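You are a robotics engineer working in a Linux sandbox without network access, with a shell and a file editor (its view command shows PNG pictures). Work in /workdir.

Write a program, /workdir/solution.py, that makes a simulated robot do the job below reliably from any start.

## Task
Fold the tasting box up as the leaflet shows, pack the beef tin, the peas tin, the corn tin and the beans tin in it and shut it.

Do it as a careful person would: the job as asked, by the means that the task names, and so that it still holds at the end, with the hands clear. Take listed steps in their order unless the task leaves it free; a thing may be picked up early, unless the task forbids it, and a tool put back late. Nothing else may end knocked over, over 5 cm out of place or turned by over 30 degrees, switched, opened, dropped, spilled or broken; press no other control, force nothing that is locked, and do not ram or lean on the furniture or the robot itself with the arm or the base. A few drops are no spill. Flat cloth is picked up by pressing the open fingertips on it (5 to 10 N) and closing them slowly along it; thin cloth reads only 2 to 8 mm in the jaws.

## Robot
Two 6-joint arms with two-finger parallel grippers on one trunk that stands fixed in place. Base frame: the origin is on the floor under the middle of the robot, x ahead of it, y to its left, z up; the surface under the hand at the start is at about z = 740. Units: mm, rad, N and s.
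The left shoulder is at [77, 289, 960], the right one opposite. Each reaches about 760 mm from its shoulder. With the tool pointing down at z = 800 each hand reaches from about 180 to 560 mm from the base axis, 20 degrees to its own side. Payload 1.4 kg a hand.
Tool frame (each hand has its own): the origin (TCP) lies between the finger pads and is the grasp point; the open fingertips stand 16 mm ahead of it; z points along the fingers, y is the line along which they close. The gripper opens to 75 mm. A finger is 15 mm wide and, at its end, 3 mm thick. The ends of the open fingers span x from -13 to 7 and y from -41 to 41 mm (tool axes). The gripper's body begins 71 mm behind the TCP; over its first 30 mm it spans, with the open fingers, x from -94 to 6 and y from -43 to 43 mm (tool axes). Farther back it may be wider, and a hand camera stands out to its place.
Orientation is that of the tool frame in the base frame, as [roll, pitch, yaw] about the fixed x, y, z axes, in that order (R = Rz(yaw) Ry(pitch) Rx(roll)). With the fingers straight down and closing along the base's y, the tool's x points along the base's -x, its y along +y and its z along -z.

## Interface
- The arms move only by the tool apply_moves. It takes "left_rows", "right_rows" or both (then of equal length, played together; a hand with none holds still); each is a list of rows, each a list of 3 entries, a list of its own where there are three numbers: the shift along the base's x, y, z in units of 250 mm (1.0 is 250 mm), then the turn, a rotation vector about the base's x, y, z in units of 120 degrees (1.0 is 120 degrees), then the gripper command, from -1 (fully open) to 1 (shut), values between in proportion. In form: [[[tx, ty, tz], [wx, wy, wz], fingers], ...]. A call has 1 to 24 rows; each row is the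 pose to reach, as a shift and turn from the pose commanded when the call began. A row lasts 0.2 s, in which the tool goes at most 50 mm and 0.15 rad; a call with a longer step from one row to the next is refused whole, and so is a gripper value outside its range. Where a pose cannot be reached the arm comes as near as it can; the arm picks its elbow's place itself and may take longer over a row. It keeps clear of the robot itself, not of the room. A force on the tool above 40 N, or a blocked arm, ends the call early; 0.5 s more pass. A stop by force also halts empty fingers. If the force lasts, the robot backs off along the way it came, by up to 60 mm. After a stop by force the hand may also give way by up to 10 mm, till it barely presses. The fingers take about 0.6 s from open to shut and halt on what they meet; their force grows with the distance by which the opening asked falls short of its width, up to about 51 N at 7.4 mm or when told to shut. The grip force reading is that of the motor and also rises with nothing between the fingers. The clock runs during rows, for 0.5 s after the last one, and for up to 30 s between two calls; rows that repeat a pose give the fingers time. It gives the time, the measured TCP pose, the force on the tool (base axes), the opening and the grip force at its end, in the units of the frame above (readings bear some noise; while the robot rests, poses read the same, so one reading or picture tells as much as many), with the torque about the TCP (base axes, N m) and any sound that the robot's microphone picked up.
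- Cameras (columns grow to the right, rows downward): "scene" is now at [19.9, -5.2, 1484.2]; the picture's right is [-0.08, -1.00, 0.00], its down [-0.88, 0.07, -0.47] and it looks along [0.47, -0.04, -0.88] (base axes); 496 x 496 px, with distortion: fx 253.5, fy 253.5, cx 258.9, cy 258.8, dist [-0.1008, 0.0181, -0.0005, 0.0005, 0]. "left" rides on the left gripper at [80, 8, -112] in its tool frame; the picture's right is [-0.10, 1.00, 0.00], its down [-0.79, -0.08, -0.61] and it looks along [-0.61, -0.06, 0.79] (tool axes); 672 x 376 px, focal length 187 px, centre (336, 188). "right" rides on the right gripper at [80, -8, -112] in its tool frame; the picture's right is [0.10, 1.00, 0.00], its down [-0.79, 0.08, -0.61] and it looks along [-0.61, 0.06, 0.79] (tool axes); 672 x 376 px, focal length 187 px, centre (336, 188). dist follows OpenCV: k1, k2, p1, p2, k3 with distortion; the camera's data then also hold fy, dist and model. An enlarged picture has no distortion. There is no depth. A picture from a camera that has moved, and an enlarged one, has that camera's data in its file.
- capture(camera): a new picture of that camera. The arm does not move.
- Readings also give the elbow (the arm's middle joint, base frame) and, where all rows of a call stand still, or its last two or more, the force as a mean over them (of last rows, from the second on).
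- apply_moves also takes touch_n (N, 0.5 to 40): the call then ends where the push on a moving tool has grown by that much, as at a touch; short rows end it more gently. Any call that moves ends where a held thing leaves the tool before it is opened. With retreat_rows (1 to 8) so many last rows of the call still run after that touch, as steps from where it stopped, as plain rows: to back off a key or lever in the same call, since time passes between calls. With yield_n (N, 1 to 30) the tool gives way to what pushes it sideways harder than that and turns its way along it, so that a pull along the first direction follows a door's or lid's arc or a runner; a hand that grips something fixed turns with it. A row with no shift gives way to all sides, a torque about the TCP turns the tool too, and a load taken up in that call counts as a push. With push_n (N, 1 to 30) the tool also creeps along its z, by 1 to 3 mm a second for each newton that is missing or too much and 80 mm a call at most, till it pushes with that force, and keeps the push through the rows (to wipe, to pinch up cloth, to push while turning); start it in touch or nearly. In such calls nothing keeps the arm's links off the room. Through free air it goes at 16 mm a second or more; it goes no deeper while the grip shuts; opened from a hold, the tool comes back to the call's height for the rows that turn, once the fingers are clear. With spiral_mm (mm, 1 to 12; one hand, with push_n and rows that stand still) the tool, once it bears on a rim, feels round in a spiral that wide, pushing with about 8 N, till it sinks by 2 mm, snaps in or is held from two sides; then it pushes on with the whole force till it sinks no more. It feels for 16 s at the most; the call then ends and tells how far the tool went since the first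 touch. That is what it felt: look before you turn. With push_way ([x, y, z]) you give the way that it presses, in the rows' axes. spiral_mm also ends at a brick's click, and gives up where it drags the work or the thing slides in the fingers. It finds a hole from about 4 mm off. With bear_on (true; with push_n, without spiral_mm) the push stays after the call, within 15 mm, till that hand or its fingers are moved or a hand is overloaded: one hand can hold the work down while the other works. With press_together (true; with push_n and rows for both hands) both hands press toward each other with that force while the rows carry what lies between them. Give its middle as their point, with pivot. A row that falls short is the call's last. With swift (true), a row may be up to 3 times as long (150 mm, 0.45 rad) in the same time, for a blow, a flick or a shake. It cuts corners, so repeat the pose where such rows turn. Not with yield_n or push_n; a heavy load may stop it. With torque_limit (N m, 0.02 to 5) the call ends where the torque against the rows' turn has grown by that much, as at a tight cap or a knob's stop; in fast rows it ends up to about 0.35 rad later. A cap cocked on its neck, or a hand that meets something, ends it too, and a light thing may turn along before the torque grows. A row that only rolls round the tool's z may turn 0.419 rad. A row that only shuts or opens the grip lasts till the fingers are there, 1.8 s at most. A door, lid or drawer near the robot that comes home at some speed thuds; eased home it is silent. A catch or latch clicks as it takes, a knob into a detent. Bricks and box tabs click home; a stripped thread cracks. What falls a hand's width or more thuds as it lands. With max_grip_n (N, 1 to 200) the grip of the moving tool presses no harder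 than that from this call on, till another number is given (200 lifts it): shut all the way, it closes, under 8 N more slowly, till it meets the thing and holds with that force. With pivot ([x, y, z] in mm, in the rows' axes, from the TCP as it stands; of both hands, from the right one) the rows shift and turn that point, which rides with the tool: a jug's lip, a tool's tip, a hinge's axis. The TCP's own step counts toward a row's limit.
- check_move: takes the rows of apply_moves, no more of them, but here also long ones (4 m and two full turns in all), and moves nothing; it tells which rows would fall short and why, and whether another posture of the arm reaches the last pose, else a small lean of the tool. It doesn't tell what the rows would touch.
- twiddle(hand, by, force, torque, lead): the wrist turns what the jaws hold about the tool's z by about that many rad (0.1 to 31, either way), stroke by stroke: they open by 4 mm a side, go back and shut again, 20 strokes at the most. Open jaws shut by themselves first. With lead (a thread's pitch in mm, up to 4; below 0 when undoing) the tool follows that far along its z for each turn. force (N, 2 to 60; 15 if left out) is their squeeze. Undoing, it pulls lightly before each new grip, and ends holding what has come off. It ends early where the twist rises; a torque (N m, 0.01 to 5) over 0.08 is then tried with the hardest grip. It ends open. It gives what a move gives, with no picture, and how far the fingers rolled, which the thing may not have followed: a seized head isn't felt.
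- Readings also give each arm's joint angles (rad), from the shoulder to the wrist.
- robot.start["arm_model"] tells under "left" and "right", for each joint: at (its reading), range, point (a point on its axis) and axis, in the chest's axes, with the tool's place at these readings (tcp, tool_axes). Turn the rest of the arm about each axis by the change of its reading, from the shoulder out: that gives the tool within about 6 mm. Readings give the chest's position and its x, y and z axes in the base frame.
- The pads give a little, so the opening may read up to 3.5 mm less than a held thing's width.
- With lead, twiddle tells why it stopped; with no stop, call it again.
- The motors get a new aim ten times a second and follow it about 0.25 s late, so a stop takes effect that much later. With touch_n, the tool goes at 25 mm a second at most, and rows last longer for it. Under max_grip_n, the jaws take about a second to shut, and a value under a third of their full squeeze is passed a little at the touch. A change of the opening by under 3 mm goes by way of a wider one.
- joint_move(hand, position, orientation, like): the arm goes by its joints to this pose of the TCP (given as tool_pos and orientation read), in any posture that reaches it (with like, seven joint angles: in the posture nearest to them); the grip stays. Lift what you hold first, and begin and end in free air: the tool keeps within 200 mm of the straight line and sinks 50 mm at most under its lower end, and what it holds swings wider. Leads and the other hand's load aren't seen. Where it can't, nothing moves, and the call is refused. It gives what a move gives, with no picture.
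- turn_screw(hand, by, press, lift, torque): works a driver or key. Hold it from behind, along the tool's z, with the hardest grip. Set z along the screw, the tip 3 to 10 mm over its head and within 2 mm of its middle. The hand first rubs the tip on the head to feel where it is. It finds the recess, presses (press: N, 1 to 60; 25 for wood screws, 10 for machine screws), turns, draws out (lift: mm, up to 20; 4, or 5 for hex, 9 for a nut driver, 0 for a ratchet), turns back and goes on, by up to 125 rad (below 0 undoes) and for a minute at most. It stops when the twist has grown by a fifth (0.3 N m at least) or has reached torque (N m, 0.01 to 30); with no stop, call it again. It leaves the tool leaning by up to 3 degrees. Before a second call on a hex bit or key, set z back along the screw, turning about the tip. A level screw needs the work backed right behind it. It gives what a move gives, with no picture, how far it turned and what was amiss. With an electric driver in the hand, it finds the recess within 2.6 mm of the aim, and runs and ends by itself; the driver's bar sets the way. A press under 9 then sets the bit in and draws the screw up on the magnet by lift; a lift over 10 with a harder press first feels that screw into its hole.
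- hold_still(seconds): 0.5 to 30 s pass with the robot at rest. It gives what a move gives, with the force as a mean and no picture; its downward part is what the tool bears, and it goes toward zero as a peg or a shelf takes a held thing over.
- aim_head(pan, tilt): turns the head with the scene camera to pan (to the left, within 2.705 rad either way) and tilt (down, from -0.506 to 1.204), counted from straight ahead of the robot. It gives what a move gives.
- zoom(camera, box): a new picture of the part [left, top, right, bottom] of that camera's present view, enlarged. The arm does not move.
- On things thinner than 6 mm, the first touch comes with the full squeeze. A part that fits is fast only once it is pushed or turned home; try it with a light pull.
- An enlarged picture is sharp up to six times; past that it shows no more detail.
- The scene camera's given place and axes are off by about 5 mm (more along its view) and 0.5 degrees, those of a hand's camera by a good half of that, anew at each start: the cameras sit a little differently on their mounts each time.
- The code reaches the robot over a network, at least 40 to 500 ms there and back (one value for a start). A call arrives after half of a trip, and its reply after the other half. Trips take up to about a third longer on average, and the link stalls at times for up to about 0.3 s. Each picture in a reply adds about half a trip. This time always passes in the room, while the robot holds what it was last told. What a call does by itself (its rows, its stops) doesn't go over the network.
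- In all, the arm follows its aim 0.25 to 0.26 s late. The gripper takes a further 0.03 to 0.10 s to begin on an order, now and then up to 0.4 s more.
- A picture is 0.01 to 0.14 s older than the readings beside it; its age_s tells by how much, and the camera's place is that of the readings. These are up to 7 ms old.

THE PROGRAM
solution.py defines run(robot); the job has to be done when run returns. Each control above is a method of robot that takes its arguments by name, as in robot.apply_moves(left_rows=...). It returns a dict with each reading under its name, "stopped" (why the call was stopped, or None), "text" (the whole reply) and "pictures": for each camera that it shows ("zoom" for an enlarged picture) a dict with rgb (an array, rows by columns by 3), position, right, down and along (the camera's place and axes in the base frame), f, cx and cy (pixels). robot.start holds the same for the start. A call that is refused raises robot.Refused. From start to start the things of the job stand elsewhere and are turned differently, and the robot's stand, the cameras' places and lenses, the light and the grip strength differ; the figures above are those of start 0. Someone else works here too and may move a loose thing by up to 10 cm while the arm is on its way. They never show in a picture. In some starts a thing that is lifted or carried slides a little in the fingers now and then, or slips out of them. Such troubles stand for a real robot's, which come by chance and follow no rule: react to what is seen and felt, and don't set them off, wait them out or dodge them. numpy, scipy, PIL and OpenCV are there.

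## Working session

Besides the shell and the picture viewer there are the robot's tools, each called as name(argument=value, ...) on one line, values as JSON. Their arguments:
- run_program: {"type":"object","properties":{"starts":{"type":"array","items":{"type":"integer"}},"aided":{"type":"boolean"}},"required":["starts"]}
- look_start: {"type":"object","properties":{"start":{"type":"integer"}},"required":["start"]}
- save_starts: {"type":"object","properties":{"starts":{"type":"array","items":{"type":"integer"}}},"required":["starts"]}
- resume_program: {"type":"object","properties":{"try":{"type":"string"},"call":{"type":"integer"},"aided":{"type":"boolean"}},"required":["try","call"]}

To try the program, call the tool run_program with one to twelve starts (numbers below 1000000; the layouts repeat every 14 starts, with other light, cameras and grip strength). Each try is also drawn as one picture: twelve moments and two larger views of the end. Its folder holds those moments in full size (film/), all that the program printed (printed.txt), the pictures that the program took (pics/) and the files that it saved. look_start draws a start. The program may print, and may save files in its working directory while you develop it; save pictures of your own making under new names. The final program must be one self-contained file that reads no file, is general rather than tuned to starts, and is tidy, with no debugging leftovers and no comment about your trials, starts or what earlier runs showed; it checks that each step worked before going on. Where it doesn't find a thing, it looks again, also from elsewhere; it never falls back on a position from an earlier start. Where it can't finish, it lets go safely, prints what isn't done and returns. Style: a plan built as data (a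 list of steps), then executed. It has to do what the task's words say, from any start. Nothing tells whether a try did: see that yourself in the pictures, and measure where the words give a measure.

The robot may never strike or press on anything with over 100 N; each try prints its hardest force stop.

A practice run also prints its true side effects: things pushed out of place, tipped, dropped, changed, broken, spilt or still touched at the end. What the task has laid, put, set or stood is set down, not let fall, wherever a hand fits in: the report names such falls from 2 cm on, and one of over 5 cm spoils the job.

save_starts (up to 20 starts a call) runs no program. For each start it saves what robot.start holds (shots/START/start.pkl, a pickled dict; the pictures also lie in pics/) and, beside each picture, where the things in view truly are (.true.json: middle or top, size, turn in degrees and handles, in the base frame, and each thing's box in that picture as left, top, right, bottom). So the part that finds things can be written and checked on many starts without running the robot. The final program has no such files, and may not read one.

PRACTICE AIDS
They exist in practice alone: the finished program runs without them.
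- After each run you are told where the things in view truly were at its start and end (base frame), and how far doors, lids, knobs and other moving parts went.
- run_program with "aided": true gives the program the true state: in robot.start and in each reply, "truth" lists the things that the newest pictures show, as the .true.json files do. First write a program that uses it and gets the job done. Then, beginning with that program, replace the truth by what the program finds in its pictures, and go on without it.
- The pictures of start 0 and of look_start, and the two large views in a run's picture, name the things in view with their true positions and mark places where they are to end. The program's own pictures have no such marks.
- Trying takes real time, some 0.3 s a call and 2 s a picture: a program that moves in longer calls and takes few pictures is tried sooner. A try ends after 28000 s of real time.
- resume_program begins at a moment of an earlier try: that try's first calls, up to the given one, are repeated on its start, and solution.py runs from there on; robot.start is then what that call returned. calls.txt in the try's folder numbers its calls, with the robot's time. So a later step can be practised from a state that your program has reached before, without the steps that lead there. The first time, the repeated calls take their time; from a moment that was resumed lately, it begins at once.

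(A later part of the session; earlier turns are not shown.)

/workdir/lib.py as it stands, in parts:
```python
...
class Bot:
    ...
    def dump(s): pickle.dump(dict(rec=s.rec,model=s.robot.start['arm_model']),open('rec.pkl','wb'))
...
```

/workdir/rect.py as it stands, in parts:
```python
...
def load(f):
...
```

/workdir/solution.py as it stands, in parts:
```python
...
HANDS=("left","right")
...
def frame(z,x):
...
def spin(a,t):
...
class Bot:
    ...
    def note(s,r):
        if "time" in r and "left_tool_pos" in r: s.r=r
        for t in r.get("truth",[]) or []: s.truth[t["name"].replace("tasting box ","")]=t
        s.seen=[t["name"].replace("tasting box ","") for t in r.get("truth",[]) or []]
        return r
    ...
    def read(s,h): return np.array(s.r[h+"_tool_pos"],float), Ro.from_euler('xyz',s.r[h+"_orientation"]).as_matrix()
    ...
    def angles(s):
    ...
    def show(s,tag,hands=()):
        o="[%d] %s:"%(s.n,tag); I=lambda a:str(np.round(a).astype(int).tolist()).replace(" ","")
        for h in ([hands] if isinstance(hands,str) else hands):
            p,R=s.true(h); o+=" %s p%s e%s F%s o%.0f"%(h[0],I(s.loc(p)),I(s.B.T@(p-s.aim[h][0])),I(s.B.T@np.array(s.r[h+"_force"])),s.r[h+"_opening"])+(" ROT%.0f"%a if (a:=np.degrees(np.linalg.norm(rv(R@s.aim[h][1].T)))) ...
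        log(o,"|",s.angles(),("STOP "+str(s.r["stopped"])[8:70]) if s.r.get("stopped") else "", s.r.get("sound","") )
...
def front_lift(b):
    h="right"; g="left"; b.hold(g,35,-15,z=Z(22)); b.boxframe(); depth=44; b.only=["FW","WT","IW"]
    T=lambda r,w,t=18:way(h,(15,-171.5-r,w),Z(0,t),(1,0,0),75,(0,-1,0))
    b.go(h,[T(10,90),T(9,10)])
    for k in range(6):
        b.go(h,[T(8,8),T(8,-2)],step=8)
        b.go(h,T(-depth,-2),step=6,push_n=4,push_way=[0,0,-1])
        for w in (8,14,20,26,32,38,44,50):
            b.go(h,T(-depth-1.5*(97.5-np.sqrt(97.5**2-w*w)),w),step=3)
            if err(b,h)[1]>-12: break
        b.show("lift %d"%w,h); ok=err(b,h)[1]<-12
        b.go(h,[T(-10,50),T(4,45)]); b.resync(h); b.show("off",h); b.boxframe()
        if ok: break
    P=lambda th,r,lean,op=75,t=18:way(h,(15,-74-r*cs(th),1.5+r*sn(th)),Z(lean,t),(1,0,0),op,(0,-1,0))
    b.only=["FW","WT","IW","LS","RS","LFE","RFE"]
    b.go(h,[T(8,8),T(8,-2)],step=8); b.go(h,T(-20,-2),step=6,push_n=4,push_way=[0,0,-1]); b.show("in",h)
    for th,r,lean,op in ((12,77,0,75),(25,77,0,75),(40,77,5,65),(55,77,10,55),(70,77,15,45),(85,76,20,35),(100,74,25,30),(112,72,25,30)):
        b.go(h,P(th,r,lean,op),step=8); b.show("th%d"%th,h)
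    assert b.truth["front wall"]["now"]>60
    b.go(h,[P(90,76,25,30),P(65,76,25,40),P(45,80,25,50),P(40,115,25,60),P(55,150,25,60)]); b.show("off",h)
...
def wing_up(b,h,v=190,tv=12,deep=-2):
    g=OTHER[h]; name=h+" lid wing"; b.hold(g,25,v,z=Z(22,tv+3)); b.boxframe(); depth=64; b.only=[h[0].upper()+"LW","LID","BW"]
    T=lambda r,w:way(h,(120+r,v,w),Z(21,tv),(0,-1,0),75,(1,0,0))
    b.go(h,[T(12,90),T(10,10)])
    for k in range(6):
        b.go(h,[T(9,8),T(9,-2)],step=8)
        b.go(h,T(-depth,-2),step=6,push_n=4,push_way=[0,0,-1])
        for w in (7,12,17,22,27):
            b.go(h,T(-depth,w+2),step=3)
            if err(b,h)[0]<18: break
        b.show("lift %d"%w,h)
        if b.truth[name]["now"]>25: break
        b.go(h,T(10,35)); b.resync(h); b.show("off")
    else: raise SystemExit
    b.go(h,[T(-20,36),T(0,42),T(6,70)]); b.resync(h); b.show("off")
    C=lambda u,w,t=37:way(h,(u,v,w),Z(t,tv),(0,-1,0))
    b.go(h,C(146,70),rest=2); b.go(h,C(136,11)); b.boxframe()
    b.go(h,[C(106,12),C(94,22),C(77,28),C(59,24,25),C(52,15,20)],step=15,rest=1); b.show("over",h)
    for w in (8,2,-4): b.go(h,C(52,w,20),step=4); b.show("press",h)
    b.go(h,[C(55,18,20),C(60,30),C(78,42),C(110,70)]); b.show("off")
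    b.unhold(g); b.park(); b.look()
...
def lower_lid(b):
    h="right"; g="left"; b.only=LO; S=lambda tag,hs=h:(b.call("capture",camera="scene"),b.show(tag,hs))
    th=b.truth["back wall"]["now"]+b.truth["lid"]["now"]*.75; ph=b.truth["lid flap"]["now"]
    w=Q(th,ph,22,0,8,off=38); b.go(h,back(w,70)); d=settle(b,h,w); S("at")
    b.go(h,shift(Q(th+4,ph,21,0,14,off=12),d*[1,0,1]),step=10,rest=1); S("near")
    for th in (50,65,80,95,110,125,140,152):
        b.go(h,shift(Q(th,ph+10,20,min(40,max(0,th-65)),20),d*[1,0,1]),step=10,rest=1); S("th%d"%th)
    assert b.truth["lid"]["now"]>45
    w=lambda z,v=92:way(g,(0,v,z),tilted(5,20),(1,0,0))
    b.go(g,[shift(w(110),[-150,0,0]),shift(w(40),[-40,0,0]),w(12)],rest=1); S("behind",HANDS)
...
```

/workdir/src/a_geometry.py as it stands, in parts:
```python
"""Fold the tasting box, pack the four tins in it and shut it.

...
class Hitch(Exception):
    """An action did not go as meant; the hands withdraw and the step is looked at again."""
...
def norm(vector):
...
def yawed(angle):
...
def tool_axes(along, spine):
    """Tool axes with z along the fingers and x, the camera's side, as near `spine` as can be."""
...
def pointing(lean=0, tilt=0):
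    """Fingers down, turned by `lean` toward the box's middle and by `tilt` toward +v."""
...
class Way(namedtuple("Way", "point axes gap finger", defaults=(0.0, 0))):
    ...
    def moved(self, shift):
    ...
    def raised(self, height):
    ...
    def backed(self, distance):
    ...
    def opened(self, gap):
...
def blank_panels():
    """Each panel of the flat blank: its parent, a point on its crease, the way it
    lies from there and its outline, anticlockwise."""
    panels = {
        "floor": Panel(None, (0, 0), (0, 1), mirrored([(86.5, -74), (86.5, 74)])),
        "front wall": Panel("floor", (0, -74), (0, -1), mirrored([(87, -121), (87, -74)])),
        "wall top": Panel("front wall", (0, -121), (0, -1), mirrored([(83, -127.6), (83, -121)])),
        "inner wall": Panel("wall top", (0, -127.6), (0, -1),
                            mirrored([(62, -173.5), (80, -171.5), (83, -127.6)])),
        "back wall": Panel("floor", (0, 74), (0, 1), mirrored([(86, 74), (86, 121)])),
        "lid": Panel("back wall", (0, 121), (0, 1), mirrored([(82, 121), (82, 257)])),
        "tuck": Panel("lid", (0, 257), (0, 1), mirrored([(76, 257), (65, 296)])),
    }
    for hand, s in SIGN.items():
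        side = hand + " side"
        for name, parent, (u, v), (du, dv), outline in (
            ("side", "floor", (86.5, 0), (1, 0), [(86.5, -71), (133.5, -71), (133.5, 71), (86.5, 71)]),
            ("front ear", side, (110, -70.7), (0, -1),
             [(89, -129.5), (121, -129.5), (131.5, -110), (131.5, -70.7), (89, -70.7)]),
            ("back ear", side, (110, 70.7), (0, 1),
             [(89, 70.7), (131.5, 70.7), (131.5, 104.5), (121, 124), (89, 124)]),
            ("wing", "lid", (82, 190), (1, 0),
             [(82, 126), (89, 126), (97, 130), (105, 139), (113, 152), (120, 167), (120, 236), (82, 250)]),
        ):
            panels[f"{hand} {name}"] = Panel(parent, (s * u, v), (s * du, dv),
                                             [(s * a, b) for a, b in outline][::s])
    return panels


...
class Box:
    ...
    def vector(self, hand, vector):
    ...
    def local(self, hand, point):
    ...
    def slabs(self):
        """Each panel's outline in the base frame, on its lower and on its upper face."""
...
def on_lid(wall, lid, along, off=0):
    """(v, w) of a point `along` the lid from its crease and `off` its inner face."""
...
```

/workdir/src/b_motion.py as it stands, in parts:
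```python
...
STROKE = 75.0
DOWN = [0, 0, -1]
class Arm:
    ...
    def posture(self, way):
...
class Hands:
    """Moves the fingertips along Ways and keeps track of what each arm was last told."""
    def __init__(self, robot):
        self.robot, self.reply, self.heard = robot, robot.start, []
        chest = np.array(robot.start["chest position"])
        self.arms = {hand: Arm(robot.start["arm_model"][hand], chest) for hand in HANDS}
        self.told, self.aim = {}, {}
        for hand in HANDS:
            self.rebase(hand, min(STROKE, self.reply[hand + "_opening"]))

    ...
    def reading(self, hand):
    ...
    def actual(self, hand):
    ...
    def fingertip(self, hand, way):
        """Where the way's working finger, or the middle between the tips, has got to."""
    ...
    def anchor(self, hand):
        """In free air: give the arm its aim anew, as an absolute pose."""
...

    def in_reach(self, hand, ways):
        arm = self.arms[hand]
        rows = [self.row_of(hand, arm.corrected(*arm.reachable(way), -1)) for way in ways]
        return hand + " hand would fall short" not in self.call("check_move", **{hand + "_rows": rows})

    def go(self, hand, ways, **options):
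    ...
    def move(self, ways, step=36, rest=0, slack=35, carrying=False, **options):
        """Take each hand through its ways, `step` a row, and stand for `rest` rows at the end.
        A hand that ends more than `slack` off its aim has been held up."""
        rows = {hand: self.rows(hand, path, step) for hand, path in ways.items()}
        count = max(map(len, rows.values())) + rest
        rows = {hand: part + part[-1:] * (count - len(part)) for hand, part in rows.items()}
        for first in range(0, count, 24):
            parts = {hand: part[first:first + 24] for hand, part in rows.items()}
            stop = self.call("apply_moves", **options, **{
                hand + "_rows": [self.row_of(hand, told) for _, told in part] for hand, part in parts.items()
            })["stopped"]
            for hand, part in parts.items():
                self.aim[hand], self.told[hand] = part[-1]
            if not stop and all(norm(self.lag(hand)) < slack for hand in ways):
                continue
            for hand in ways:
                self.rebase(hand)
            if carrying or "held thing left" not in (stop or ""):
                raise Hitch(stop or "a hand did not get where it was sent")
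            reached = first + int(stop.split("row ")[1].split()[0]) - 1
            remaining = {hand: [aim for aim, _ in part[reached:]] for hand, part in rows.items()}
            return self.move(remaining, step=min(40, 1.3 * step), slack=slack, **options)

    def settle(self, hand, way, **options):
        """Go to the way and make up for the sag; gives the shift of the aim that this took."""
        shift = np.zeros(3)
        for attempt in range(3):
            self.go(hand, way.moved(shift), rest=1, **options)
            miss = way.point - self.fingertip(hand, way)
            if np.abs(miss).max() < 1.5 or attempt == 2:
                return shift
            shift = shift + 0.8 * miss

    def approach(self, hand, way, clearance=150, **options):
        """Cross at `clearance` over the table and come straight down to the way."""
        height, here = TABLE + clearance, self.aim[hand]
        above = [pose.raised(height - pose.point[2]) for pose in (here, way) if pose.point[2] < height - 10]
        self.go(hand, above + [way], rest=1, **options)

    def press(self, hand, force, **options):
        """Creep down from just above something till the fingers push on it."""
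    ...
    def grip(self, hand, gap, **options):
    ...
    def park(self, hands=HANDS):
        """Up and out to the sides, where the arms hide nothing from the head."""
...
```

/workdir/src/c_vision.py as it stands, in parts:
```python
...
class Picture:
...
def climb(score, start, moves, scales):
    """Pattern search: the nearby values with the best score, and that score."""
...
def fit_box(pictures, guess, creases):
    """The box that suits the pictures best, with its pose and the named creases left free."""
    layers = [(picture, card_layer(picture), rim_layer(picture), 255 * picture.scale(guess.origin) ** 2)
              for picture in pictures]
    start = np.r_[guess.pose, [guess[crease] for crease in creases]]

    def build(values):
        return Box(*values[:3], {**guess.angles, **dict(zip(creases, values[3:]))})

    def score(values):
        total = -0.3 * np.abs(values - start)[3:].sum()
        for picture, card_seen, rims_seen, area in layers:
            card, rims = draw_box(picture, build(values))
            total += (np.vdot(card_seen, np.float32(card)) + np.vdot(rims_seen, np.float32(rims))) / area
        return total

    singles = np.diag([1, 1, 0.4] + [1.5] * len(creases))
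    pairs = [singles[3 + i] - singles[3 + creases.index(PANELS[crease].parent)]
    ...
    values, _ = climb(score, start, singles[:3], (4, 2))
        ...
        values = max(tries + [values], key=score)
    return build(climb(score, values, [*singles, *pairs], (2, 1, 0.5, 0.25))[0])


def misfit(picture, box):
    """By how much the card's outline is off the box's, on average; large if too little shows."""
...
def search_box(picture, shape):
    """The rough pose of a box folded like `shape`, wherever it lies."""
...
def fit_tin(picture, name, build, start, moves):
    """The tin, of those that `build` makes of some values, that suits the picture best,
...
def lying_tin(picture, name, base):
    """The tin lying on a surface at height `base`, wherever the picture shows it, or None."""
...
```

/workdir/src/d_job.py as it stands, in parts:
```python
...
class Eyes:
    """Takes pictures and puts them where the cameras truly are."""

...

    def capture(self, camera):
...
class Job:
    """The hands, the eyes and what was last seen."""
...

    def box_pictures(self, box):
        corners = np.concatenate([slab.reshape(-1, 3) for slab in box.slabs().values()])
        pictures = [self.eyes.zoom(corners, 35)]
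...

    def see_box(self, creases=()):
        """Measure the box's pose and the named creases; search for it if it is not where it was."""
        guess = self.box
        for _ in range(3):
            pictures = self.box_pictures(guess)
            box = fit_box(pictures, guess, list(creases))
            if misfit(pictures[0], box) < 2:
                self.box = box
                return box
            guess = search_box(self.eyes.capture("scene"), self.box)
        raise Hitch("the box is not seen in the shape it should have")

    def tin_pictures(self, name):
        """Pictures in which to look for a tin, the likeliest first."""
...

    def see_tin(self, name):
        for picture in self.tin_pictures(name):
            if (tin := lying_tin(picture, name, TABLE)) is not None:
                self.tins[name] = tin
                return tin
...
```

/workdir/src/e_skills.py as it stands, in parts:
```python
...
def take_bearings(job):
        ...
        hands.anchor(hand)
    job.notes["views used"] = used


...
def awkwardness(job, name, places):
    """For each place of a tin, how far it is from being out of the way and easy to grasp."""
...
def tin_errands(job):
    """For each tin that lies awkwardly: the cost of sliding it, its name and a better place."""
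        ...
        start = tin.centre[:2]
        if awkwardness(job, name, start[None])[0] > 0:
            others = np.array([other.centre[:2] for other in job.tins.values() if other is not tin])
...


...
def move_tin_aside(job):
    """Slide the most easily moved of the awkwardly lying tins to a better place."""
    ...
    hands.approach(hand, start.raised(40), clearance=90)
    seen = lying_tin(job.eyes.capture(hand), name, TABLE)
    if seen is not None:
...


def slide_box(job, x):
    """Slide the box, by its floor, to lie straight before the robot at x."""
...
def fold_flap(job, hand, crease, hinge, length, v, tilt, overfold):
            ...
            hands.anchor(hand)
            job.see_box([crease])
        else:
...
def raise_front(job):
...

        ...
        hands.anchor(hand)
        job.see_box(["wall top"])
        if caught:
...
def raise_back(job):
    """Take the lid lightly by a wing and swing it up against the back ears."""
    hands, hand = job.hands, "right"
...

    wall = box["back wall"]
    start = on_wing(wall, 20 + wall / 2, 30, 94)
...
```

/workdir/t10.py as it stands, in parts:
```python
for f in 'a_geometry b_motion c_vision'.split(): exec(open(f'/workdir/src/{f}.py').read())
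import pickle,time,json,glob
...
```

```bash
cd /workdir && cat > src/f_pack.py <<'E'
# ---------------------------------------------------------------- packing

SLOT_U, BACK_ROW, FRONT_ROW = 37.5, 37.0, -23.0
GRIP_DEPTH = 11.0


def in_tray(job, name):
    u, v, _ = job.box.local("right", job.tins[name].centre)
    return abs(u) < 85 and abs(v) < 72


def extent(job, name, hand="right"):
    """Least and greatest (u, v) of a tin."""
    tin = job.tins[name]
    corners = np.array([job.box.local(hand, corner) for corner in tin.centre + (TIN_CORNERS * TIN) @ tin.axes.T])
    return corners.min(axis=0)[:2], corners.max(axis=0)[:2]


def packed(job, name):
    """Whether the tin lies in a quarter of the tray, clear of where the wings and the tuck flap go."""
    low, high = extent(job, name)
    return (in_tray(job, name) and low[0] > -76 and high[0] < 76 and low[1] > -57 and np.all(high - low < (73, 61))
            and (low[0] > -2 or high[0] < 2) and (low[1] > 2 or high[1] < 10))


def free_slot(job, hand, name):
    """(u, v) for the next tin on that hand's side, keeping clear of those already in."""
    others = [extent(job, other, hand) for other in job.tins if other != name and in_tray(job, other)]
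    behind = [low[1] for low, high in others if low[0] + high[0] > 0 and low[1] + high[1] > 10]
    v = np.clip(min(behind) - 34, FRONT_ROW - 6, FRONT_ROW + 1) if behind else BACK_ROW
    beside = [high[0] for low, high in others if low[0] + high[0] < 0 and abs(low[1] + high[1] - 2 * v) < 90]
    return np.clip(max(beside, default=-10) + 40, SLOT_U, SLOT_U + 3), v


def grasp_of(job, hand, tin, gap):
    """Fingers down on either side of the tin, in the easier of the two ways round."""
    arm = job.hands.arms[hand]
    ways = [Way(tin.centre + UP * (TIN[2] / 2 - GRIP_DEPTH), tool_axes(DOWN, sign * tin.axes[:, 0]), gap)
            for sign in (1, -1)]
    return min(ways, key=lambda way: 10 * arm.posture(way)[1] + abs(arm.posture(way)[0][5]))


def tin_in_hand(job, hand, name):
    """How the tin sits between the fingers: its middle and its axes in the tool frame."""
    picture, tool = job.eyes.capture(hand), job.hands.actual(hand)

    def seat(values):
        return Tin(np.array([values[0], 0, values[1] + TIN[2] / 2 - GRIP_DEPTH]),
                   spin((0, 1, 0), np.radians(values[2])) @ np.diag([1, -1, -1]))

    def in_room(values):
        return Tin(tool.point + tool.axes @ seat(values).centre, tool.axes @ seat(values).axes)

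    tin, quality = fit_tin(picture, name, in_room, np.zeros(3), np.diag([1, 0.7, 1.5]))
    if quality < 0.4 or not 45 < tool.gap < 58:
        raise Hitch(f"the {name} is not seen between the fingers")
    return Tin(tool.axes.T @ (tin.centre - tool.point), tool.axes.T @ tin.axes)


def put_down(hands, hand, way, gap):
    """Lower what the hand holds till it bears, and let go unless it bears well above `way`."""
    hands.go(hand, way.raised(9), step=10, rest=1, carrying=True)
    hands.press(hand, 4, carrying=True)
    if hands.actual(hand).point[2] > way.point[2] + 7:
        raise Hitch("the tin has come down on something")
    hands.grip(hand, gap)
    hands.go(hand, hands.aim[hand].raised(70), step=20)


def pack_tin(job, name):
    hands, box = job.hands, job.box
    hand = "left" if box.local("right", job.tins[name].centre)[0] < 0 else "right"
    gap = 62 if in_tray(job, name) else STROKE
    grasp = grasp_of(job, hand, job.tins[name], gap)
    hands.approach(hand, grasp.raised(55), clearance=110)
    seen = job.tin_in(job.eyes.capture(hand), name)
    if seen is None or norm(seen.centre - job.tins[name].centre) > 25:
        raise Hitch(f"the {name} is not where it was")
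    grasp = grasp_of(job, hand, seen, gap)
    sag = hands.settle(hand, grasp.raised(22), step=15)
    hands.go(hand, grasp.moved(sag), step=8, rest=1)
    hands.grip(hand, 0)
    u, v = free_slot(job, hand, name)
    try:
        carried = grasp.opened(0)
        over = box.way(hand, (u, min(v, 28), 72), pointing(), OUTWARD)
        hands.go(hand, [carried.raised(25), carried.raised(63), over], step=25, rest=1, carrying=True)
        seat = tin_in_hand(job, hand, name)

        def holding(v, w):
            level = box.way(hand, (u, v, w + TIN[2] / 2), pointing(), OUTWARD)
            axes = level.axes @ np.diag([1, -1, -1]) @ seat.axes.T
            return Way(level.point - axes @ seat.centre, axes)

        placing = hands.settle(hand, holding(min(v, 28), 56), step=10, carrying=True)
        hands.go(hand, holding(min(v, 28), 30).moved(placing), step=10, carrying=True)
        placing = hands.settle(hand, holding(v, 28), sag=placing, step=10, carrying=True)
        put_down(hands, hand, holding(v, CARD).moved(placing * (1, 1, 0)), 57)
        job.tins[name] = Tin(box.origin + box.vector(hand, (u, v, CARD + TIN[2] / 2)), box.axes)
    except Hitch:
        if hands.aim[hand].gap == 0 and hands.reading(hand).gap > 40:
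            here = hands.aim[hand]
            hands.go(hand, [here.raised(max(0, TABLE + 80 - here.point[2])), carried.raised(70), carried.raised(25)])
            put_down(hands, hand, carried.raised(15), gap)
        raise


# ---------------------------------------------------------------- shutting

def shut_lid(job):
    """Draw the lid over by a fingertip on the tuck flap, push the flap in behind the front wall
    while the other hand keeps the box from sliding, and press the lid home."""
    hands, hand, helper = job.hands, "right", "left"
    wall, lid, tuck = job.box["back wall"], job.box["lid"], job.box["tuck"]

    def on_tuck(slope, fold, gap=40, radius=20, off=3, u=10, tilt=20):
        upright = min(90, max(wall, slope - lid))
        v, w = on_lid(upright, slope - upright, 136)
        way = slope + fold
        point = u, v + radius * cos(way) + off * sin(way), w + radius * sin(way) - off * cos(way)
        return job.box.way(hand, point, pointing(22, tilt), OUTWARD, gap, finger=(0, -1, 0))

    def backstop(u, v, w):
        return job.box.way(helper, (u, v, w), pointing(20, 5), OUTWARD)

    def on_top(tilt, v, w):
        return job.box.way(hand, (10, v, w), pointing(22, tilt), OUTWARD, 40, finger=(0, 1, 0))

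    start = wall + lid
    behind = on_tuck(start, tuck, 0, 8, 34, tilt=22)
    hands.approach(hand, behind.backed(60), clearance=230)
    sag = hands.settle(hand, behind) * (0, 0, 1)
    hands.go(hand, on_tuck(start + 4, tuck, 0, 14, 12, tilt=21).moved(sag), step=10, rest=1)
    for slope in (50, 65, 80, 95, 110, 125, 140, 152):
        if slope > start + 8:
            hands.go(hand, on_tuck(slope, tuck + 10, np.clip(slope - 65, 0, 40)).moved(sag), step=10, rest=1)
        if slope in (110, 152) and slope > start + 8:
            job.see_box({"back wall": 90, "lid": slope - 85})
    if job.box["lid"] < 45:
        raise Hitch("the lid has slipped off the finger")

    hands.go(helper, [backstop(150, 92, 110).opened(0), backstop(40, 92, 40), backstop(0, 92, 14)], rest=1)
    hands.settle(helper, backstop(0, 86, 10), step=5)
    hands.press(helper, 15, bear_on=True)
    job.see_box()

    extra = np.zeros(3)
    for slope, fold, tries in ((156, 72, 1), (157, 88, 2), (158, 107, 4), (164, 107, 3), (168, 101, 2)):
        way = on_tuck(slope, fold, radius=24, u=6)
        for _ in range(tries):
            hands.go(hand, way.moved(extra), step=5, rest=1, slack=60)
            _, v, w = job.box.axes.T @ (way.point - hands.fingertip(hand, way))
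            if max(abs(v), abs(w)) < 1.5:
                break
            push = np.clip(1.6 * v, -8, 8)
            extra = extra + job.box.axes @ (0, push, np.clip(0.8 * w, -8, 8) + 0.35 * push)
    hands.go(hand, hands.aim[hand].moved(0.7 * hands.lag(hand)), step=5, rest=1)

    here = hands.aim[helper]
    hands.go(helper, [here.moved(job.box.vector(helper, step)) for step in ((0, 12, 20), (60, 25, 90))])
    hands.park([helper])
    job.see_box({"lid": 82})
    for stage in ((10, -28, 63), (0, -28, 63), (-10, -27, 62), (-20, -24, 60), (-22, -22, 54)):
        hands.go(hand, on_top(*stage), step=4, rest=1)
    for w in (50, 47, 44, 41, 38):
        hands.go(hand, on_top(-22, -22, w), step=4, rest=1)
        if hands.fingertip(hand, on_top(-22, -22, w))[2] < TABLE + 49:
            break
    hands.go(hand, hands.aim[hand].raised(25), step=4)


E
cat > src/g_plan.py <<'E'
# ---------------------------------------------------------------- the plan

# act(job, *arguments) does the step and done(job) tells whether it holds. `shape` names the
# creases that it moves, with the angles at which they should come to rest; `place` gives
# the x at which the box has to lie for it; `tins` are the tins to look at afterwards.
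Step = namedtuple("Step", "name act arguments done shape place tins tries", defaults=({}, None, (), 4))


def blank_place(job):
    """The whole blank on the table, and its front within easy reach."""
    return max(398, job.edge + 203)


def tray_place(job):
    """Near enough to reach behind the lid."""
    return max(335, job.edge + 60)


def within(**limits):
    return lambda job: all(low <= job.box[name.replace("_", " ")] <= high for name, (low, high) in limits.items())


def fold_step(name, act, hand, crease, rest, low, high, place, also=()):
    crease = f"{hand} {crease}"
    return Step(name.format(hand), act, (hand,), within(**{crease: (low, high)}),
                {crease: rest, **{f"{hand} {other}": angle for other, angle in also}}, place)


TRAY = {"front wall": 90, "wall top": 90, "inner wall": 90,
        **{f"{hand} {part}": 90 for hand in HANDS for part in ("side", "front ear")}}
SHUT = {"back wall": 89, "lid": 91, "tuck": 88}

PLAN = [
    Step("take the bearings of the hands", take_bearings, (), lambda job: job.notes.get("views used", 0) >= 8),
    *[fold_step("fold up the {} side", fold_side, hand, "side", 85, 80, 115, blank_place,
                (("front ear", -15), ("back ear", -15))) for hand in HANDS[::-1]],
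    *[step for hand in HANDS[::-1] for step in (
        fold_step("fold in the {} front ear", fold_front_ear, hand, "front ear", 67, 55, 130, blank_place,
                  (("side", 80),)),
        fold_step("fold in the {} back ear", fold_back_ear, hand, "back ear", 92, 84, 130, blank_place,
                  (("side", 78),)))],
    Step("raise the front wall", raise_front, (), within(front_wall=(30, 100)),
         {"front wall": 45, "wall top": 15, "inner wall": 0}, blank_place),
    Step("roll the inner wall down into its slots", roll_front, (),
         within(front_wall=(82, 100), wall_top=(70, 110)), TRAY, blank_place),
    *[fold_step("fold the lid's {} wing", fold_wing, hand, "wing", 94, 87, 120, tray_place) for hand in HANDS[::-1]],
    Step("raise the back wall", raise_back, (), within(back_wall=(22, 100)), {"back wall": 33, "lid": 0}, tray_place),
    Step("fold the tuck flap", fold_tuck, (), within(tuck=(59, 110)),
         {"back wall": 28, "lid": 0, "tuck": 67}, tray_place),
    *[Step("pack the " + name, pack_tin, (name,), lambda job, name=name: packed(job, name), {}, tray_place, (name,), 6)
      for name in TIN_COLOURS],
    Step("shut the lid", shut_lid, (), lambda job: job.box["back wall"] + job.box["lid"] > 175, SHUT, tray_place),
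]


def withdraw(job):
    """Ease off whatever the fingers touch or pinch, and park both hands."""
    hands = job.hands
    for _ in range(3):
        try:
            for hand in HANDS[::-1]:
                if hands.aim[hand].gap < 1 < hands.reading(hand).gap:
                    hands.grip(hand, 30, max_grip_n=200)
                here = hands.aim[hand]
                if here.point[2] < TABLE + 100:
                    hands.go(hand, here.backed(25).raised(TABLE + 80 - here.point[2]), slack=90)
            return hands.park()
        except Hitch as hitch:
            print("while withdrawing:", hitch)


def make_ready(job, step):
    """See that the tins are out of the way and in reach, and that the box lies where the step needs it."""
    for _ in range(14):
        astray = np.abs(job.box.pose - (step.place(job), 0, 0)) > (16, 22, 6)
        if astray.any() or step.tins or not job.tins:
            for name in TIN_COLOURS:
                if name not in job.tins or not in_tray(job, name):
                    job.see_tin(name)
        if tin_errands(job):
            move_tin_aside(job)
            job.hands.park()
            for name in TIN_COLOURS:
                job.see_tin(name)
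        elif astray.any():
            slide_box(job, step.place(job))
            job.hands.park()
            job.see_box()
        else:
            return


def perform(job, step):
    for _ in range(step.tries):
        if job.tins and step.done(job):
            return True
        try:
            if step.place:
                make_ready(job, step)
            step.act(job, *step.arguments)
        except Hitch as hitch:
            print(f"{step.name}: {hitch}")
        withdraw(job)
        try:
            job.see_box(step.shape)
            for name in step.tins:
                job.see_tin(name)
        except Hitch as hitch:
            print(f"{step.name}: {hitch}")
        if step.done(job):
            return True
    return False


def run(robot):
    job = Job(robot)
    for index, step in enumerate(PLAN):
        if not perform(job, step):
            print("Not done:", "; ".join(later.name for later in PLAN[index:]))
            return
    print("The box is folded, packed and shut.")
E
python3 - <<'E'
def sub(f,a,b):
    s=open('/workdir/src/'+f).read(); assert a in s,(f,a); open('/workdir/src/'+f,'w').write(s.replace(a,b))
sub('b_motion.py','''    def settle(self, hand, way, **options):
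        """Go to the way and make up for the sag; gives the shift of the aim that this took."""
        shift = np.zeros(3)
''','''    def settle(self, hand, way, sag=(0, 0, 0), **options):
        """Go to the way and make up for the sag; gives the shift of the aim that this took."""
        shift = np.array(sag, float)
''')
sub('d_job.py','''    def see_box(self, creases=()):
        """Measure the box's pose and the named creases; search for it if it is not where it was."""
        guess = self.box
        for _ in range(3):
            pictures = self.box_pictures(guess)
            box = fit_box(pictures, guess, list(creases))
            if misfit(pictures[0], box) < 2:
                self.box = box
                return box
            guess = search_box(self.eyes.capture("scene"), self.box)
''','''    def see_box(self, shape=None):
        """Measure the box's pose and the creases in `shape`, which may have come to the angles
        given there. Search for the box if it is not where it was."""
        shape, pose = shape or {}, self.box.pose
        shapes = [self.box.angles] + [{**self.box.angles, **shape}] * bool(shape)
        for _ in range(3):
            guesses = [Box(*pose, angles) for angles in shapes]
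            pictures = self.box_pictures(*guesses)
            box, _ = max((fit_box(pictures, guess, list(shape)) for guess in guesses), key=lambda found: found[1])
            if misfit(pictures[0], box) < 2:
                self.box = box
                return box
            pose = search_box(self.eyes.capture("scene"), guesses[-1]).pose
''')
sub('d_job.py','''    def box_pictures(self, box):
        corners = np.concatenate([slab.reshape(-1, 3) for slab in box.slabs().values()])''','''    def box_pictures(self, *boxes):
        corners = np.concatenate([slab.reshape(-1, 3) for box in boxes for slab in box.slabs().values()])''')
sub('d_job.py','''    def see_tin(self, name):
        for picture in self.tin_pictures(name):
            if (tin := lying_tin(picture, name, TABLE)) is not None:
''','''    def tin_in(self, picture, name):
        """The tin as the picture shows it, on the table or on the box's floor, or None."""
        tin = lying_tin(picture, name, TABLE)
        if tin is not None and np.all(np.abs(self.box.local("right", tin.centre)[:2]) < (85, 72)):
            return lying_tin(picture, name, TABLE + CARD)
        return tin

    def see_tin(self, name):
        for picture in self.tin_pictures(name):
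            if (tin := self.tin_in(picture, name)) is not None:
''')
sub('c_vision.py','''    return build(climb(score, values, [*singles, *pairs], (2, 1, 0.5, 0.25))[0])''','''    values, top = climb(score, values, [*singles, *pairs], (2, 1, 0.5, 0.25))
    return build(values), top''')
sub('c_vision.py','''with its pose and the named creases left free."""''','''with its pose and the named creases left free, and its score."""''')
sub('e_skills.py','job.see_box([crease])','job.see_box({crease: 8})')
sub('e_skills.py','job.see_box(["wall top"])','job.see_box({"front wall": 0, "wall top": 12})')
sub('e_skills.py','if awkwardness(job, name, start[None])[0] > 0:','if not in_tray(job, name) and awkwardness(job, name, start[None])[0] > 0:')
sub('e_skills.py','seen = lying_tin(job.eyes.capture(hand), name, TABLE)','seen = job.tin_in(job.eyes.capture(hand), name)')
E
cat > src/z_dev.py <<'E'

# ================================================================ DEV ONLY
import pickle, sys, time, traceback
from PIL import Image
LOG=open("log.txt","w"); T0=time.time(); DEV=dict(n=0,truth={},shots=[],last={},rec=[],job=None)
def log(*a): print(*a,file=LOG,flush=True)
I=lambda a:str(np.round(a).astype(int).tolist()).replace(" ","")
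F1=lambda a:"["+",".join("%.1f"%x for x in a)+"]"
AB=lambda n:"LID" if n=="lid" else "TK" if n=="tuck" else "".join(w[0] for w in n.split()).upper()
def tname(n): return n.replace("tasting box ","").replace("lid wing","wing").replace("lid flap","tuck")
def tangles(): return {n:t["now"] for n,t in DEV["truth"].items() if "now" in t and n in PANELS}
def tpose():
    b=DEV["truth"].get("tasting box"); return None if b is None else np.array([*b["centre"][:2],(b["yaw"]+270)%360-180])
def caller():
    f=sys._getframe(2)
    while f.f_code.co_name in("call","_call","move","go","settle","approach","press","grip","lift","anchor","capture","zoom","<lambda>","in_reach","placed","<listcomp>","<genexpr>"): f=f.f_back
    return "%s:%d"%(f.f_code.co_name[:10],f.f_lineno)
_call=Hands.call
def call(s,control,**kw):
    short=""
    if control=="apply_moves" and CHECK:
        DEV["n"]+=1; c=s.robot.check_move(**{k:v for k,v in kw.items() if k.endswith("_rows")})
        if "every row is in reach" not in c["text"]: short=" SHORT "+c["text"][:170].replace("\n"," ")
    DEV["n"]+=1
    try: r=_call(s,control,**kw)
    except Hitch as e: log("[%d] %s REFUSED %s"%(DEV["n"],caller(),str(e)[:150])); raise
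    for t in r.get("truth") or []: DEV["truth"][tname(t["name"])]=t
    if control=="apply_moves": DEV["pending"]=("[%d] %s"%(DEV["n"],caller()),[k[:-5] for k in kw if k.endswith("_rows")],short,r)
    if control in("capture","zoom"): DEV["shots"].append((control,kw,list(r["pictures"].values())[0]))
    return r
Hands.call=call
_lag=Hands.lag; _rebase=Hands.rebase
def flush(s):
    if not DEV.get("pending"): return
    o,hs,short,r=DEV.pop("pending"); job=DEV["job"]; box=getattr(job,"box",None) or Box(400,0,0)
    for h in hs: o+=" %s p%s e%s F%s o%.0f"%(h[0],I(box.local("right",s.actual(h).point)),I(box.axes.T@_lag(s,h)),I(box.axes.T@np.array(r[h+"_force"])),r[h+"_opening"])
    a=tangles(); o+=" |"+"".join(" %s=%.0f"%(AB(n),v) for n,v in a.items() if abs(v-DEV["last"].get(n,0))>1.5)
    DEV["last"].update({n:v for n,v in a.items() if abs(v-DEV["last"].get(n,0))>1.5})
    p=tpose()
    if p is not None and np.abs(p-DEV["last"].get("pose",0)).max()>1.5: DEV["last"]["pose"]=p; o+=" box%s"%I(p)
    log(o+(" STOP "+r["stopped"][:110] if r["stopped"] else "")+(" HEARD "+r["heard"] if r.get("heard") else "")+short)
def lag(s,h): flush(s); return _lag(s,h)
def rebase(s,h,gap=None): flush(s); return _rebase(s,h,gap)
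Hands.lag=lag; Hands.rebase=rebase
def pack_picture(p,shot):
    return dict(jpg=cv2.imencode(".png",shot["rgb"])[1],shot={k:v for k,v in shot.items() if k!="rgb"},position=p.position,axes=p.axes,clear=np.packbits(p.clear>0),white=p.white_used,camera=p.camera)
_placed=Eyes.placed
def placed(s,camera,shot):
    p=_placed(s,camera,shot); p.shot=shot; p.white_used=s.whites[camera]; p.camera=camera; DEV["pic"]=p; return p
Eyes.placed=placed
def record(kind,pics,**kw):
    with open("rec.pkl","ab") as f: pickle.dump(dict(kind=kind,n=DEV["n"],pics=[pack_picture(p,p.shot) for p in pics],truth=dict(DEV["truth"]),**kw),f)
_bp=Job.box_pictures
def box_pictures(s,*b): DEV["bp"]=_bp(s,*b); return DEV["bp"]
Job.box_pictures=box_pictures
_see=Job.see_box
def see_box(s,shape=None):
    DEV["job"]=s; before=s.box; t0=time.time(); fail=None
    try: _see(s,shape)
    except Hitch as e: fail=e
    b=s.box; a=tangles(); p=tpose(); record("box",DEV["bp"],before=(before.pose,before.angles),shape=shape,after=(b.pose,b.angles),fail=bool(fail))
    log("[%d] SEE%s %s%s mis%.1f"%(DEV["n"]," FAILED" if fail else "",F1(b.pose),"" if p is None else " d"+F1(b.pose-p),misfit(DEV["bp"][0],b)),
        " ".join("%s=%.0f"%(AB(n),v)+("/%.0f"%a[n] if n in a else "") for n,v in b.angles.items() if n in (shape or {}) or abs(v-a.get(n,v))>4),"%.0fs"%(time.time()-t0))
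    if TRUE_ANGLES and a:
        s.box=fit_box(DEV["bp"],Box(*(p+DEV.get("gauge",0) if fail else b.pose),{**b.angles,**a}),[])[0]; DEV["gauge"]=s.box.pose-p; return s.box
    if fail: raise fail
    return b
Job.see_box=see_box
_tin_in=Job.tin_in
def tin_in(s,picture,name):
    t=_tin_in(s,picture,name); record("tin",[picture],name=name,found=None if t is None else tuple(t)); g=DEV["truth"].get(name)
    yaw=lambda t:np.degrees(np.arctan2(t.axes[1,0],t.axes[0,0]))
    log("[%d] TIN %s %s"%(DEV["n"],name[:-4],picture.camera),"none" if t is None else I([*t.centre[:2],yaw(t)])+(" d"+F1([*(t.centre-g["centre"]),(yaw(t)-g["yaw"]+90)%180-90]) if g else ""))
    if t is None and TRUE_TINS and g: t=Tin(np.array(g["centre"])+np.r_[DEV.get("gauge",np.zeros(3))[:2],0],yawed(g["yaw"]))
    return t
Job.tin_in=tin_in
_tih=tin_in_hand
def tin_in_hand(job,hand,name):
    try: t=_tih(job,hand,name); log("   seat",F1(t.centre),"pitch %.1f"%np.degrees(np.arcsin(t.axes[2,0]))); return t
    finally: record("held",[DEV["pic"]],name=name,tool=tuple(job.hands.actual(hand)))
_cal=Eyes.calibrate
def calibrate(s,box,head_view,views):
    t0=time.time(); record("cal",[head_view]+[p for _,p in views],views=[(h,p.fixing,p.joints,tuple(p.read)) for h,p in views],box=box.pose,model=s.hands.robot.start["arm_model"],chest=s.hands.robot.start["chest position"])
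    b,used=_cal(s,box,head_view,views); p=tpose()
    log("CAL used",used,"blank d",None if p is None else F1(b.pose-p),*["%s off%s mount%s"%(h[0],F1(np.degrees(a.offsets)),F1(a.mount[:3])) for h,a in s.hands.arms.items()],"%.0fs"%(time.time()-t0))
    if TIPS:
        for h in HANDS:
            s.hands.approach(h,Box(330,0,0).way(h,(150,0,150),pointing(),OUTWARD,75)); q=s.placed(h,s.hands.call("zoom",camera=h,box=[260,130,412,215])["pictures"]["zoom"]); record("tips",[q],hand=h,tool=tuple(s.hands.actual(h))); s.hands.park()
    return b,used
Eyes.calibrate=calibrate
_perform=perform
def perform(job,step):
    DEV["job"]=job; log("=== %s (call %d, %.0f s real, %.0f s robot)"%(step.name,DEV["n"],time.time()-T0,job.hands.reply["time"]))
    with open("state.pkl","ab") as f: pickle.dump(dict(step=step.name,n=DEV["n"],arms={h:(a.offsets,a.mount) for h,a in job.hands.arms.items()},model=DEV["model"],whites=job.eyes.whites,head=(job.eyes.head_turn,job.eyes.head_shift),edge=job.edge,box=(job.box.pose,job.box.angles),tins={n:tuple(t) for n,t in job.tins.items()},notes=job.notes),f)
    ok=_perform(job,step)
    if STOP_AFTER and STOP_AFTER in step.name: log("stopped for practice"); return False
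    return ok
_print=print
def print(*a,**k):
    if "file" not in k: log("!!",*a)
    _print(*a,**k)
_run=run
def run(robot):
    global PLAN
    try:
        if RESUME:
            st=RESUME; A=np.array; robot.start["arm_model"]=DEV["model"]=st["model"]; DEV["n"]=st["n"]; job=Job.__new__(Job); job.hands=h=Hands(robot); job.eyes=e=Eyes.__new__(Eyes)
            for k,a in h.arms.items(): a.offsets,a.mount=map(A,st["arms"][k]); h.rebase(k,min(75,h.reply[k+"_opening"])); h.anchor(k)
            e.hands=h; e.whites={k:np.float32(v) for k,v in st["whites"].items()}; e.head_turn,e.head_shift=map(A,st["head"]); e.overview=e.capture("scene")
            job.edge=st["edge"]; job.box=Box(*st["box"][0],st["box"][1]); job.tins={n:Tin(*map(A,t)) for n,t in st["tins"].items()}; job.notes=st["notes"]
            for step in PLAN[[s.name for s in PLAN].index(st["step"]):]:
                if not perform(job,step): break
        else: DEV["model"]=robot.start["arm_model"]; _run(robot)
    except Exception: log(traceback.format_exc()); raise
    log("END call %d, %.0f s real"%(DEV["n"],time.time()-T0),{AB(n):round(v) for n,v in tangles().items()})
E
cat > mk.py <<'E'
#!/usr/bin/env python3
# mk.py [final] [KEY=value ...] [resume=RUNDIR:step-substring]
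import sys,glob,pickle,numpy as np,py_compile
src=''.join(open(f).read() for f in sorted(glob.glob('/workdir/src/[a-y]_*.py')))
if 'final' not in sys.argv:
    o=dict(CHECK='False',TRUE_ANGLES='False',TRUE_TINS='False',TIPS='False',STOP_AFTER='None',RESUME='None')
    for a in sys.argv[1:]:
        k,v=a.split('=',1)
        if k=='resume':
            d,name=v.split(':'); f=open(glob.glob(f'/workdir/runs/{d}*/state.pkl')[0],'rb')
            while name not in (st:=pickle.load(f))['step']: pass
            def plain(x):
                if isinstance(x,dict): return {k:plain(v) for k,v in x.items()}
                if isinstance(x,(list,tuple)): return [plain(v) for v in x]
                return x.tolist() if hasattr(x,'tolist') else x
            o['RESUME']=repr(plain(st)); print('resume at call',st['n'],st['step'])
        else: o[k]=v
    src+='\n'+''.join(f'{k}={v}\n' for k,v in o.items())+open('/workdir/src/z_dev.py').read()
open('/workdir/solution.py','w').write(src); py_compile.compile('/workdir/solution.py',doraise=True)
E
chmod +x mk.py
./mk.py TRUE_ANGLES=True TRUE_TINS=True TIPS=True CHECK=True STOP_AFTER="'right side'"; python3 -m pyflakes solution.py 2>/dev/null | head; wc -l solution.py
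```

```text
1653 solution.py
```

run_program(starts=[10,0], aided=true)

```text
start 10: the program ran to its end; ended at 413 s after 534 calls; force stops 0; side effects: none; picture: runs/060_start10/film.png
truly, at the start (base frame, mm): tasting box middle [403.0, 40.0, 741.0], turned -86.0 degrees; beef tin middle [214.0, 257.0, 750.0], turned 88.0 degrees; tasting box inside top [405.0, 40.0, 743.0], turned -86.0 degrees; peas tin middle [488.0, 292.0, 750.0], turned 14.0 degrees; corn tin middle [229.0, -272.0, 750.0], turned -59.0 degrees; beans tin middle [345.0, -193.0, 750.0], turned -159.0 degrees; tasting box right front ear middle [311.0, -77.0, 741.0], turned to -0.0 degrees (shut 90.0, open 0.0); tasting box right side middle [410.0, -70.0, 741.0], turned to 0.0 degrees (shut 90.0, open 0.0); tasting box left front ear middle [296.0, 143.0, 741.0], turned to -0.0 degrees (shut 90.0, open 0.0); tasting box right back ear middle [507.0, -63.0, 741.0], turned to 0.0 degrees (shut 90.0, open 0.0); tasting box left side middle [396.0, 150.0, 741.0], turned to 0.0 degrees (shut 90.0, open 0.0); tasting box front wall middle [306.0, 33.0, 741.0], turned to -0.0 degrees (shut 90.0, open 0.0); tasting box wall top middle [279.0, 31.0, 741.0], turned to -0.0 degrees (shut 90.0, open 0.0); tasting box inner wall middle [252.0, 30.0, 741.0], turned to 0.0 degrees (shut 90.0, open 0.0); tasting box back wall middle [501.0, 46.0, 741.0], turned to -0.0 degrees (shut 90.0, open 0.0); tasting box left back ear middle [493.0, 156.0, 741.0], turned to 0.0 degrees (shut 90.0, open 0.0)
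truly, at the end (base frame, mm): tasting box middle [403.0, 39.0, 741.0], turned -86.0 degrees; beef tin middle [214.0, 257.0, 750.0], turned 88.0 degrees; tasting box inside top [404.0, 40.0, 743.0], turned -86.0 degrees; peas tin middle [488.0, 292.0, 750.0], turned 14.0 degrees; corn tin middle [229.0, -272.0, 750.0], turned -59.0 degrees; beans tin middle [345.0, -193.0, 750.0], turned -159.0 degrees; tasting box left front ear middle [296.0, 142.0, 742.0], turned to 0.0 degrees (shut 90.0, open 0.0); cup bracket middle [509.0, -605.0, 744.0], turned -90.0 degrees; catch beaker middle [566.0, -490.0, 779.0], turned -90.0 degrees; tasting box left side middle [395.0, 149.0, 742.0], turned to 0.1 degrees (shut 90.0, open 0.0); tasting box left back ear middle [492.0, 156.0, 742.0], turned to 0.1 degrees (shut 90.0, open 0.0); tasting box right front ear middle [310.0, -61.0, 764.0], turned to -8.1 degrees (shut 90.0, open 0.0); tasting box wall top middle [278.0, 31.0, 742.0], turned to -0.0 degrees (shut 90.0, open 0.0); tasting box front wall middle [305.0, 33.0, 742.0], turned to 0.0 degrees (shut 90.0, open 0.0); tasting box inner wall middle [252.0, 29.0, 742.0], turned to -0.0 degrees (shut 90.0, open 0.0); tasting box right side middle [409.0, -50.0, 765.0], turned to 82.1 degrees (shut 90.0, open 0.0)
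truly, parts that move: tasting box right front ear turns from 90 (shut) to 0 (open) degrees: -0 at the start, -24.5 to -0 on the way, -8.1 at the end; tasting box right side turns from 90 (shut) to 0 (open) degrees: 0 at the start, 0 to 145.6 on the way, 82.1 at the end; tasting box left front ear turns from 90 (shut) to 0 (open) degrees: -0 at the start, -0 to -0 on the way, 0 at the end; tasting box right back ear turns from 90 (shut) to 0 (open) degrees: 0 at the start, -24.5 to 0.1 on the way, -8.1 at the end; tasting box left side turns from 90 (shut) to 0 (open) degrees: 0 at the start, 0 to 0.1 on the way, 0.1 at the end; tasting box front wall turns from 90 (shut) to 0 (open) degrees: -0 at the start, -0 to -0 on the way, 0 at the end; tasting box wall top turns from 90 (shut) to 0 (open) degrees: -0 at the start, -0 to -0 on the way, -0 at the end; tasting box inner wall turns from 90 (shut) to 0 (open) degrees: 0 at the start, 0 to 0 on the way, -0 at the end
Not done: fold up the right side; fold up the left side; fold in the right front ear; fold in the right back ear; fold in the left front ear; fold in the left back ear; raise the front wall; roll the inner wall down into its slots; fold the lid's right wing; fold the lid's left wing; raise the back wall; fold the tuck flap; pack the beef tin; pack the peas tin; pack the corn tin; pack the beans tin; shut the lid

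start 0: the program ran to its end; ended at 518 s after 542 calls; force stops 0; side effects: none; picture: runs/060_start0/film.png
truly, at the start (base frame, mm): tasting box middle [467.0, -88.0, 741.0], turned -124.0 degrees; beef tin middle [390.0, 220.0, 750.0], turned 71.0 degrees; tasting box inside top [469.0, -89.0, 743.0], turned -124.0 degrees; peas tin middle [533.0, 219.0, 750.0], turned 160.0 degrees; corn tin middle [274.0, -228.0, 750.0], turned -139.0 degrees; beans tin middle [407.0, -279.0, 750.0], turned -158.0 degrees; tasting box right front ear middle [323.0, -124.0, 741.0], turned to -0.0 degrees (shut 90.0, open 0.0); tasting box right side middle [406.0, -180.0, 741.0], turned to 0.0 degrees (shut 90.0, open 0.0); tasting box inner wall middle [342.0, -4.0, 741.0], turned to 0.0 degrees (shut 90.0, open 0.0); tasting box front wall middle [386.0, -34.0, 741.0], turned to -0.0 degrees (shut 90.0, open 0.0); tasting box wall top middle [364.0, -19.0, 741.0], turned to -0.0 degrees (shut 90.0, open 0.0); tasting box left front ear middle [445.0, 59.0, 741.0], turned to -0.0 degrees (shut 90.0, open 0.0); tasting box right back ear middle [487.0, -234.0, 741.0], turned to 0.0 degrees (shut 90.0, open 0.0); tasting box back wall middle [549.0, -143.0, 741.0], turned to -0.0 degrees (shut 90.0, open 0.0); tasting box left side middle [529.0, 3.0, 741.0], turned to 0.0 degrees (shut 90.0, open 0.0); tasting box right lid wing middle [573.0, -279.0, 741.0], turned to 0.0 degrees (shut 90.0, open 0.0)
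truly, at the end (base frame, mm): tasting box middle [468.0, -86.0, 741.0], turned -124.0 degrees; beef tin middle [390.0, 220.0, 750.0], turned 71.0 degrees; tasting box inside top [470.0, -87.0, 743.0], turned -124.0 degrees; peas tin middle [511.0, 251.0, 750.0], turned 166.0 degrees; corn tin middle [274.0, -228.0, 750.0], turned -139.0 degrees; beans tin middle [407.0, -279.0, 750.0], turned -158.0 degrees; tasting box right side middle [419.0, -159.0, 765.0], turned to 86.1 degrees (shut 90.0, open 0.0); tasting box right front ear middle [334.0, -108.0, 765.0], turned to -10.0 degrees (shut 90.0, open 0.0); tasting box right back ear middle [497.0, -217.0, 765.0], turned to -10.1 degrees (shut 90.0, open 0.0); tasting box right lid wing middle [573.0, -277.0, 742.0], turned to 0.0 degrees (shut 90.0, open 0.0); cup bracket middle [559.0, -655.0, 744.0], turned -90.0 degrees; catch beaker middle [616.0, -540.0, 779.0], turned -90.0 degrees
truly, parts that move: tasting box right front ear turns from 90 (shut) to 0 (open) degrees: -0 at the start, -27.9 to -0 on the way, -10 at the end; tasting box right side turns from 90 (shut) to 0 (open) degrees: 0 at the start, 0 to 146.8 on the way, 86.1 at the end; tasting box inner wall turns from 90 (shut) to 0 (open) degrees: 0 at the start, 0 to 0 on the way, -0 at the end; tasting box front wall turns from 90 (shut) to 0 (open) degrees: -0 at the start, -0 to -0 on the way, 0 at the end; tasting box wall top turns from 90 (shut) to 0 (open) degrees: -0 at the start, -0 to -0 on the way, -0 at the end; tasting box left front ear turns from 90 (shut) to 0 (open) degrees: -0 at the start, -0 to -0 on the way, 0 at the end; tasting box right back ear turns from 90 (shut) to 0 (open) degrees: 0 at the start, -27.9 to 0.1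 on the way, -10.1 at the end; tasting box back wall turns from 90 (shut) to 0 (open) degrees: -0 at the start, -0 to 0.1 on the way, 0 at the end
Not done: fold up the right side; fold up the left side; fold in the right front ear; fold in the right back ear; fold in the left front ear; fold in the left back ear; raise the front wall; roll the inner wall down into its slots; fold the lid's right wing; fold the lid's left wing; raise the back wall; fold the tuck flap; pack the beef tin; pack the peas tin; pack the corn tin; pack the beans tin; shut the lid
```

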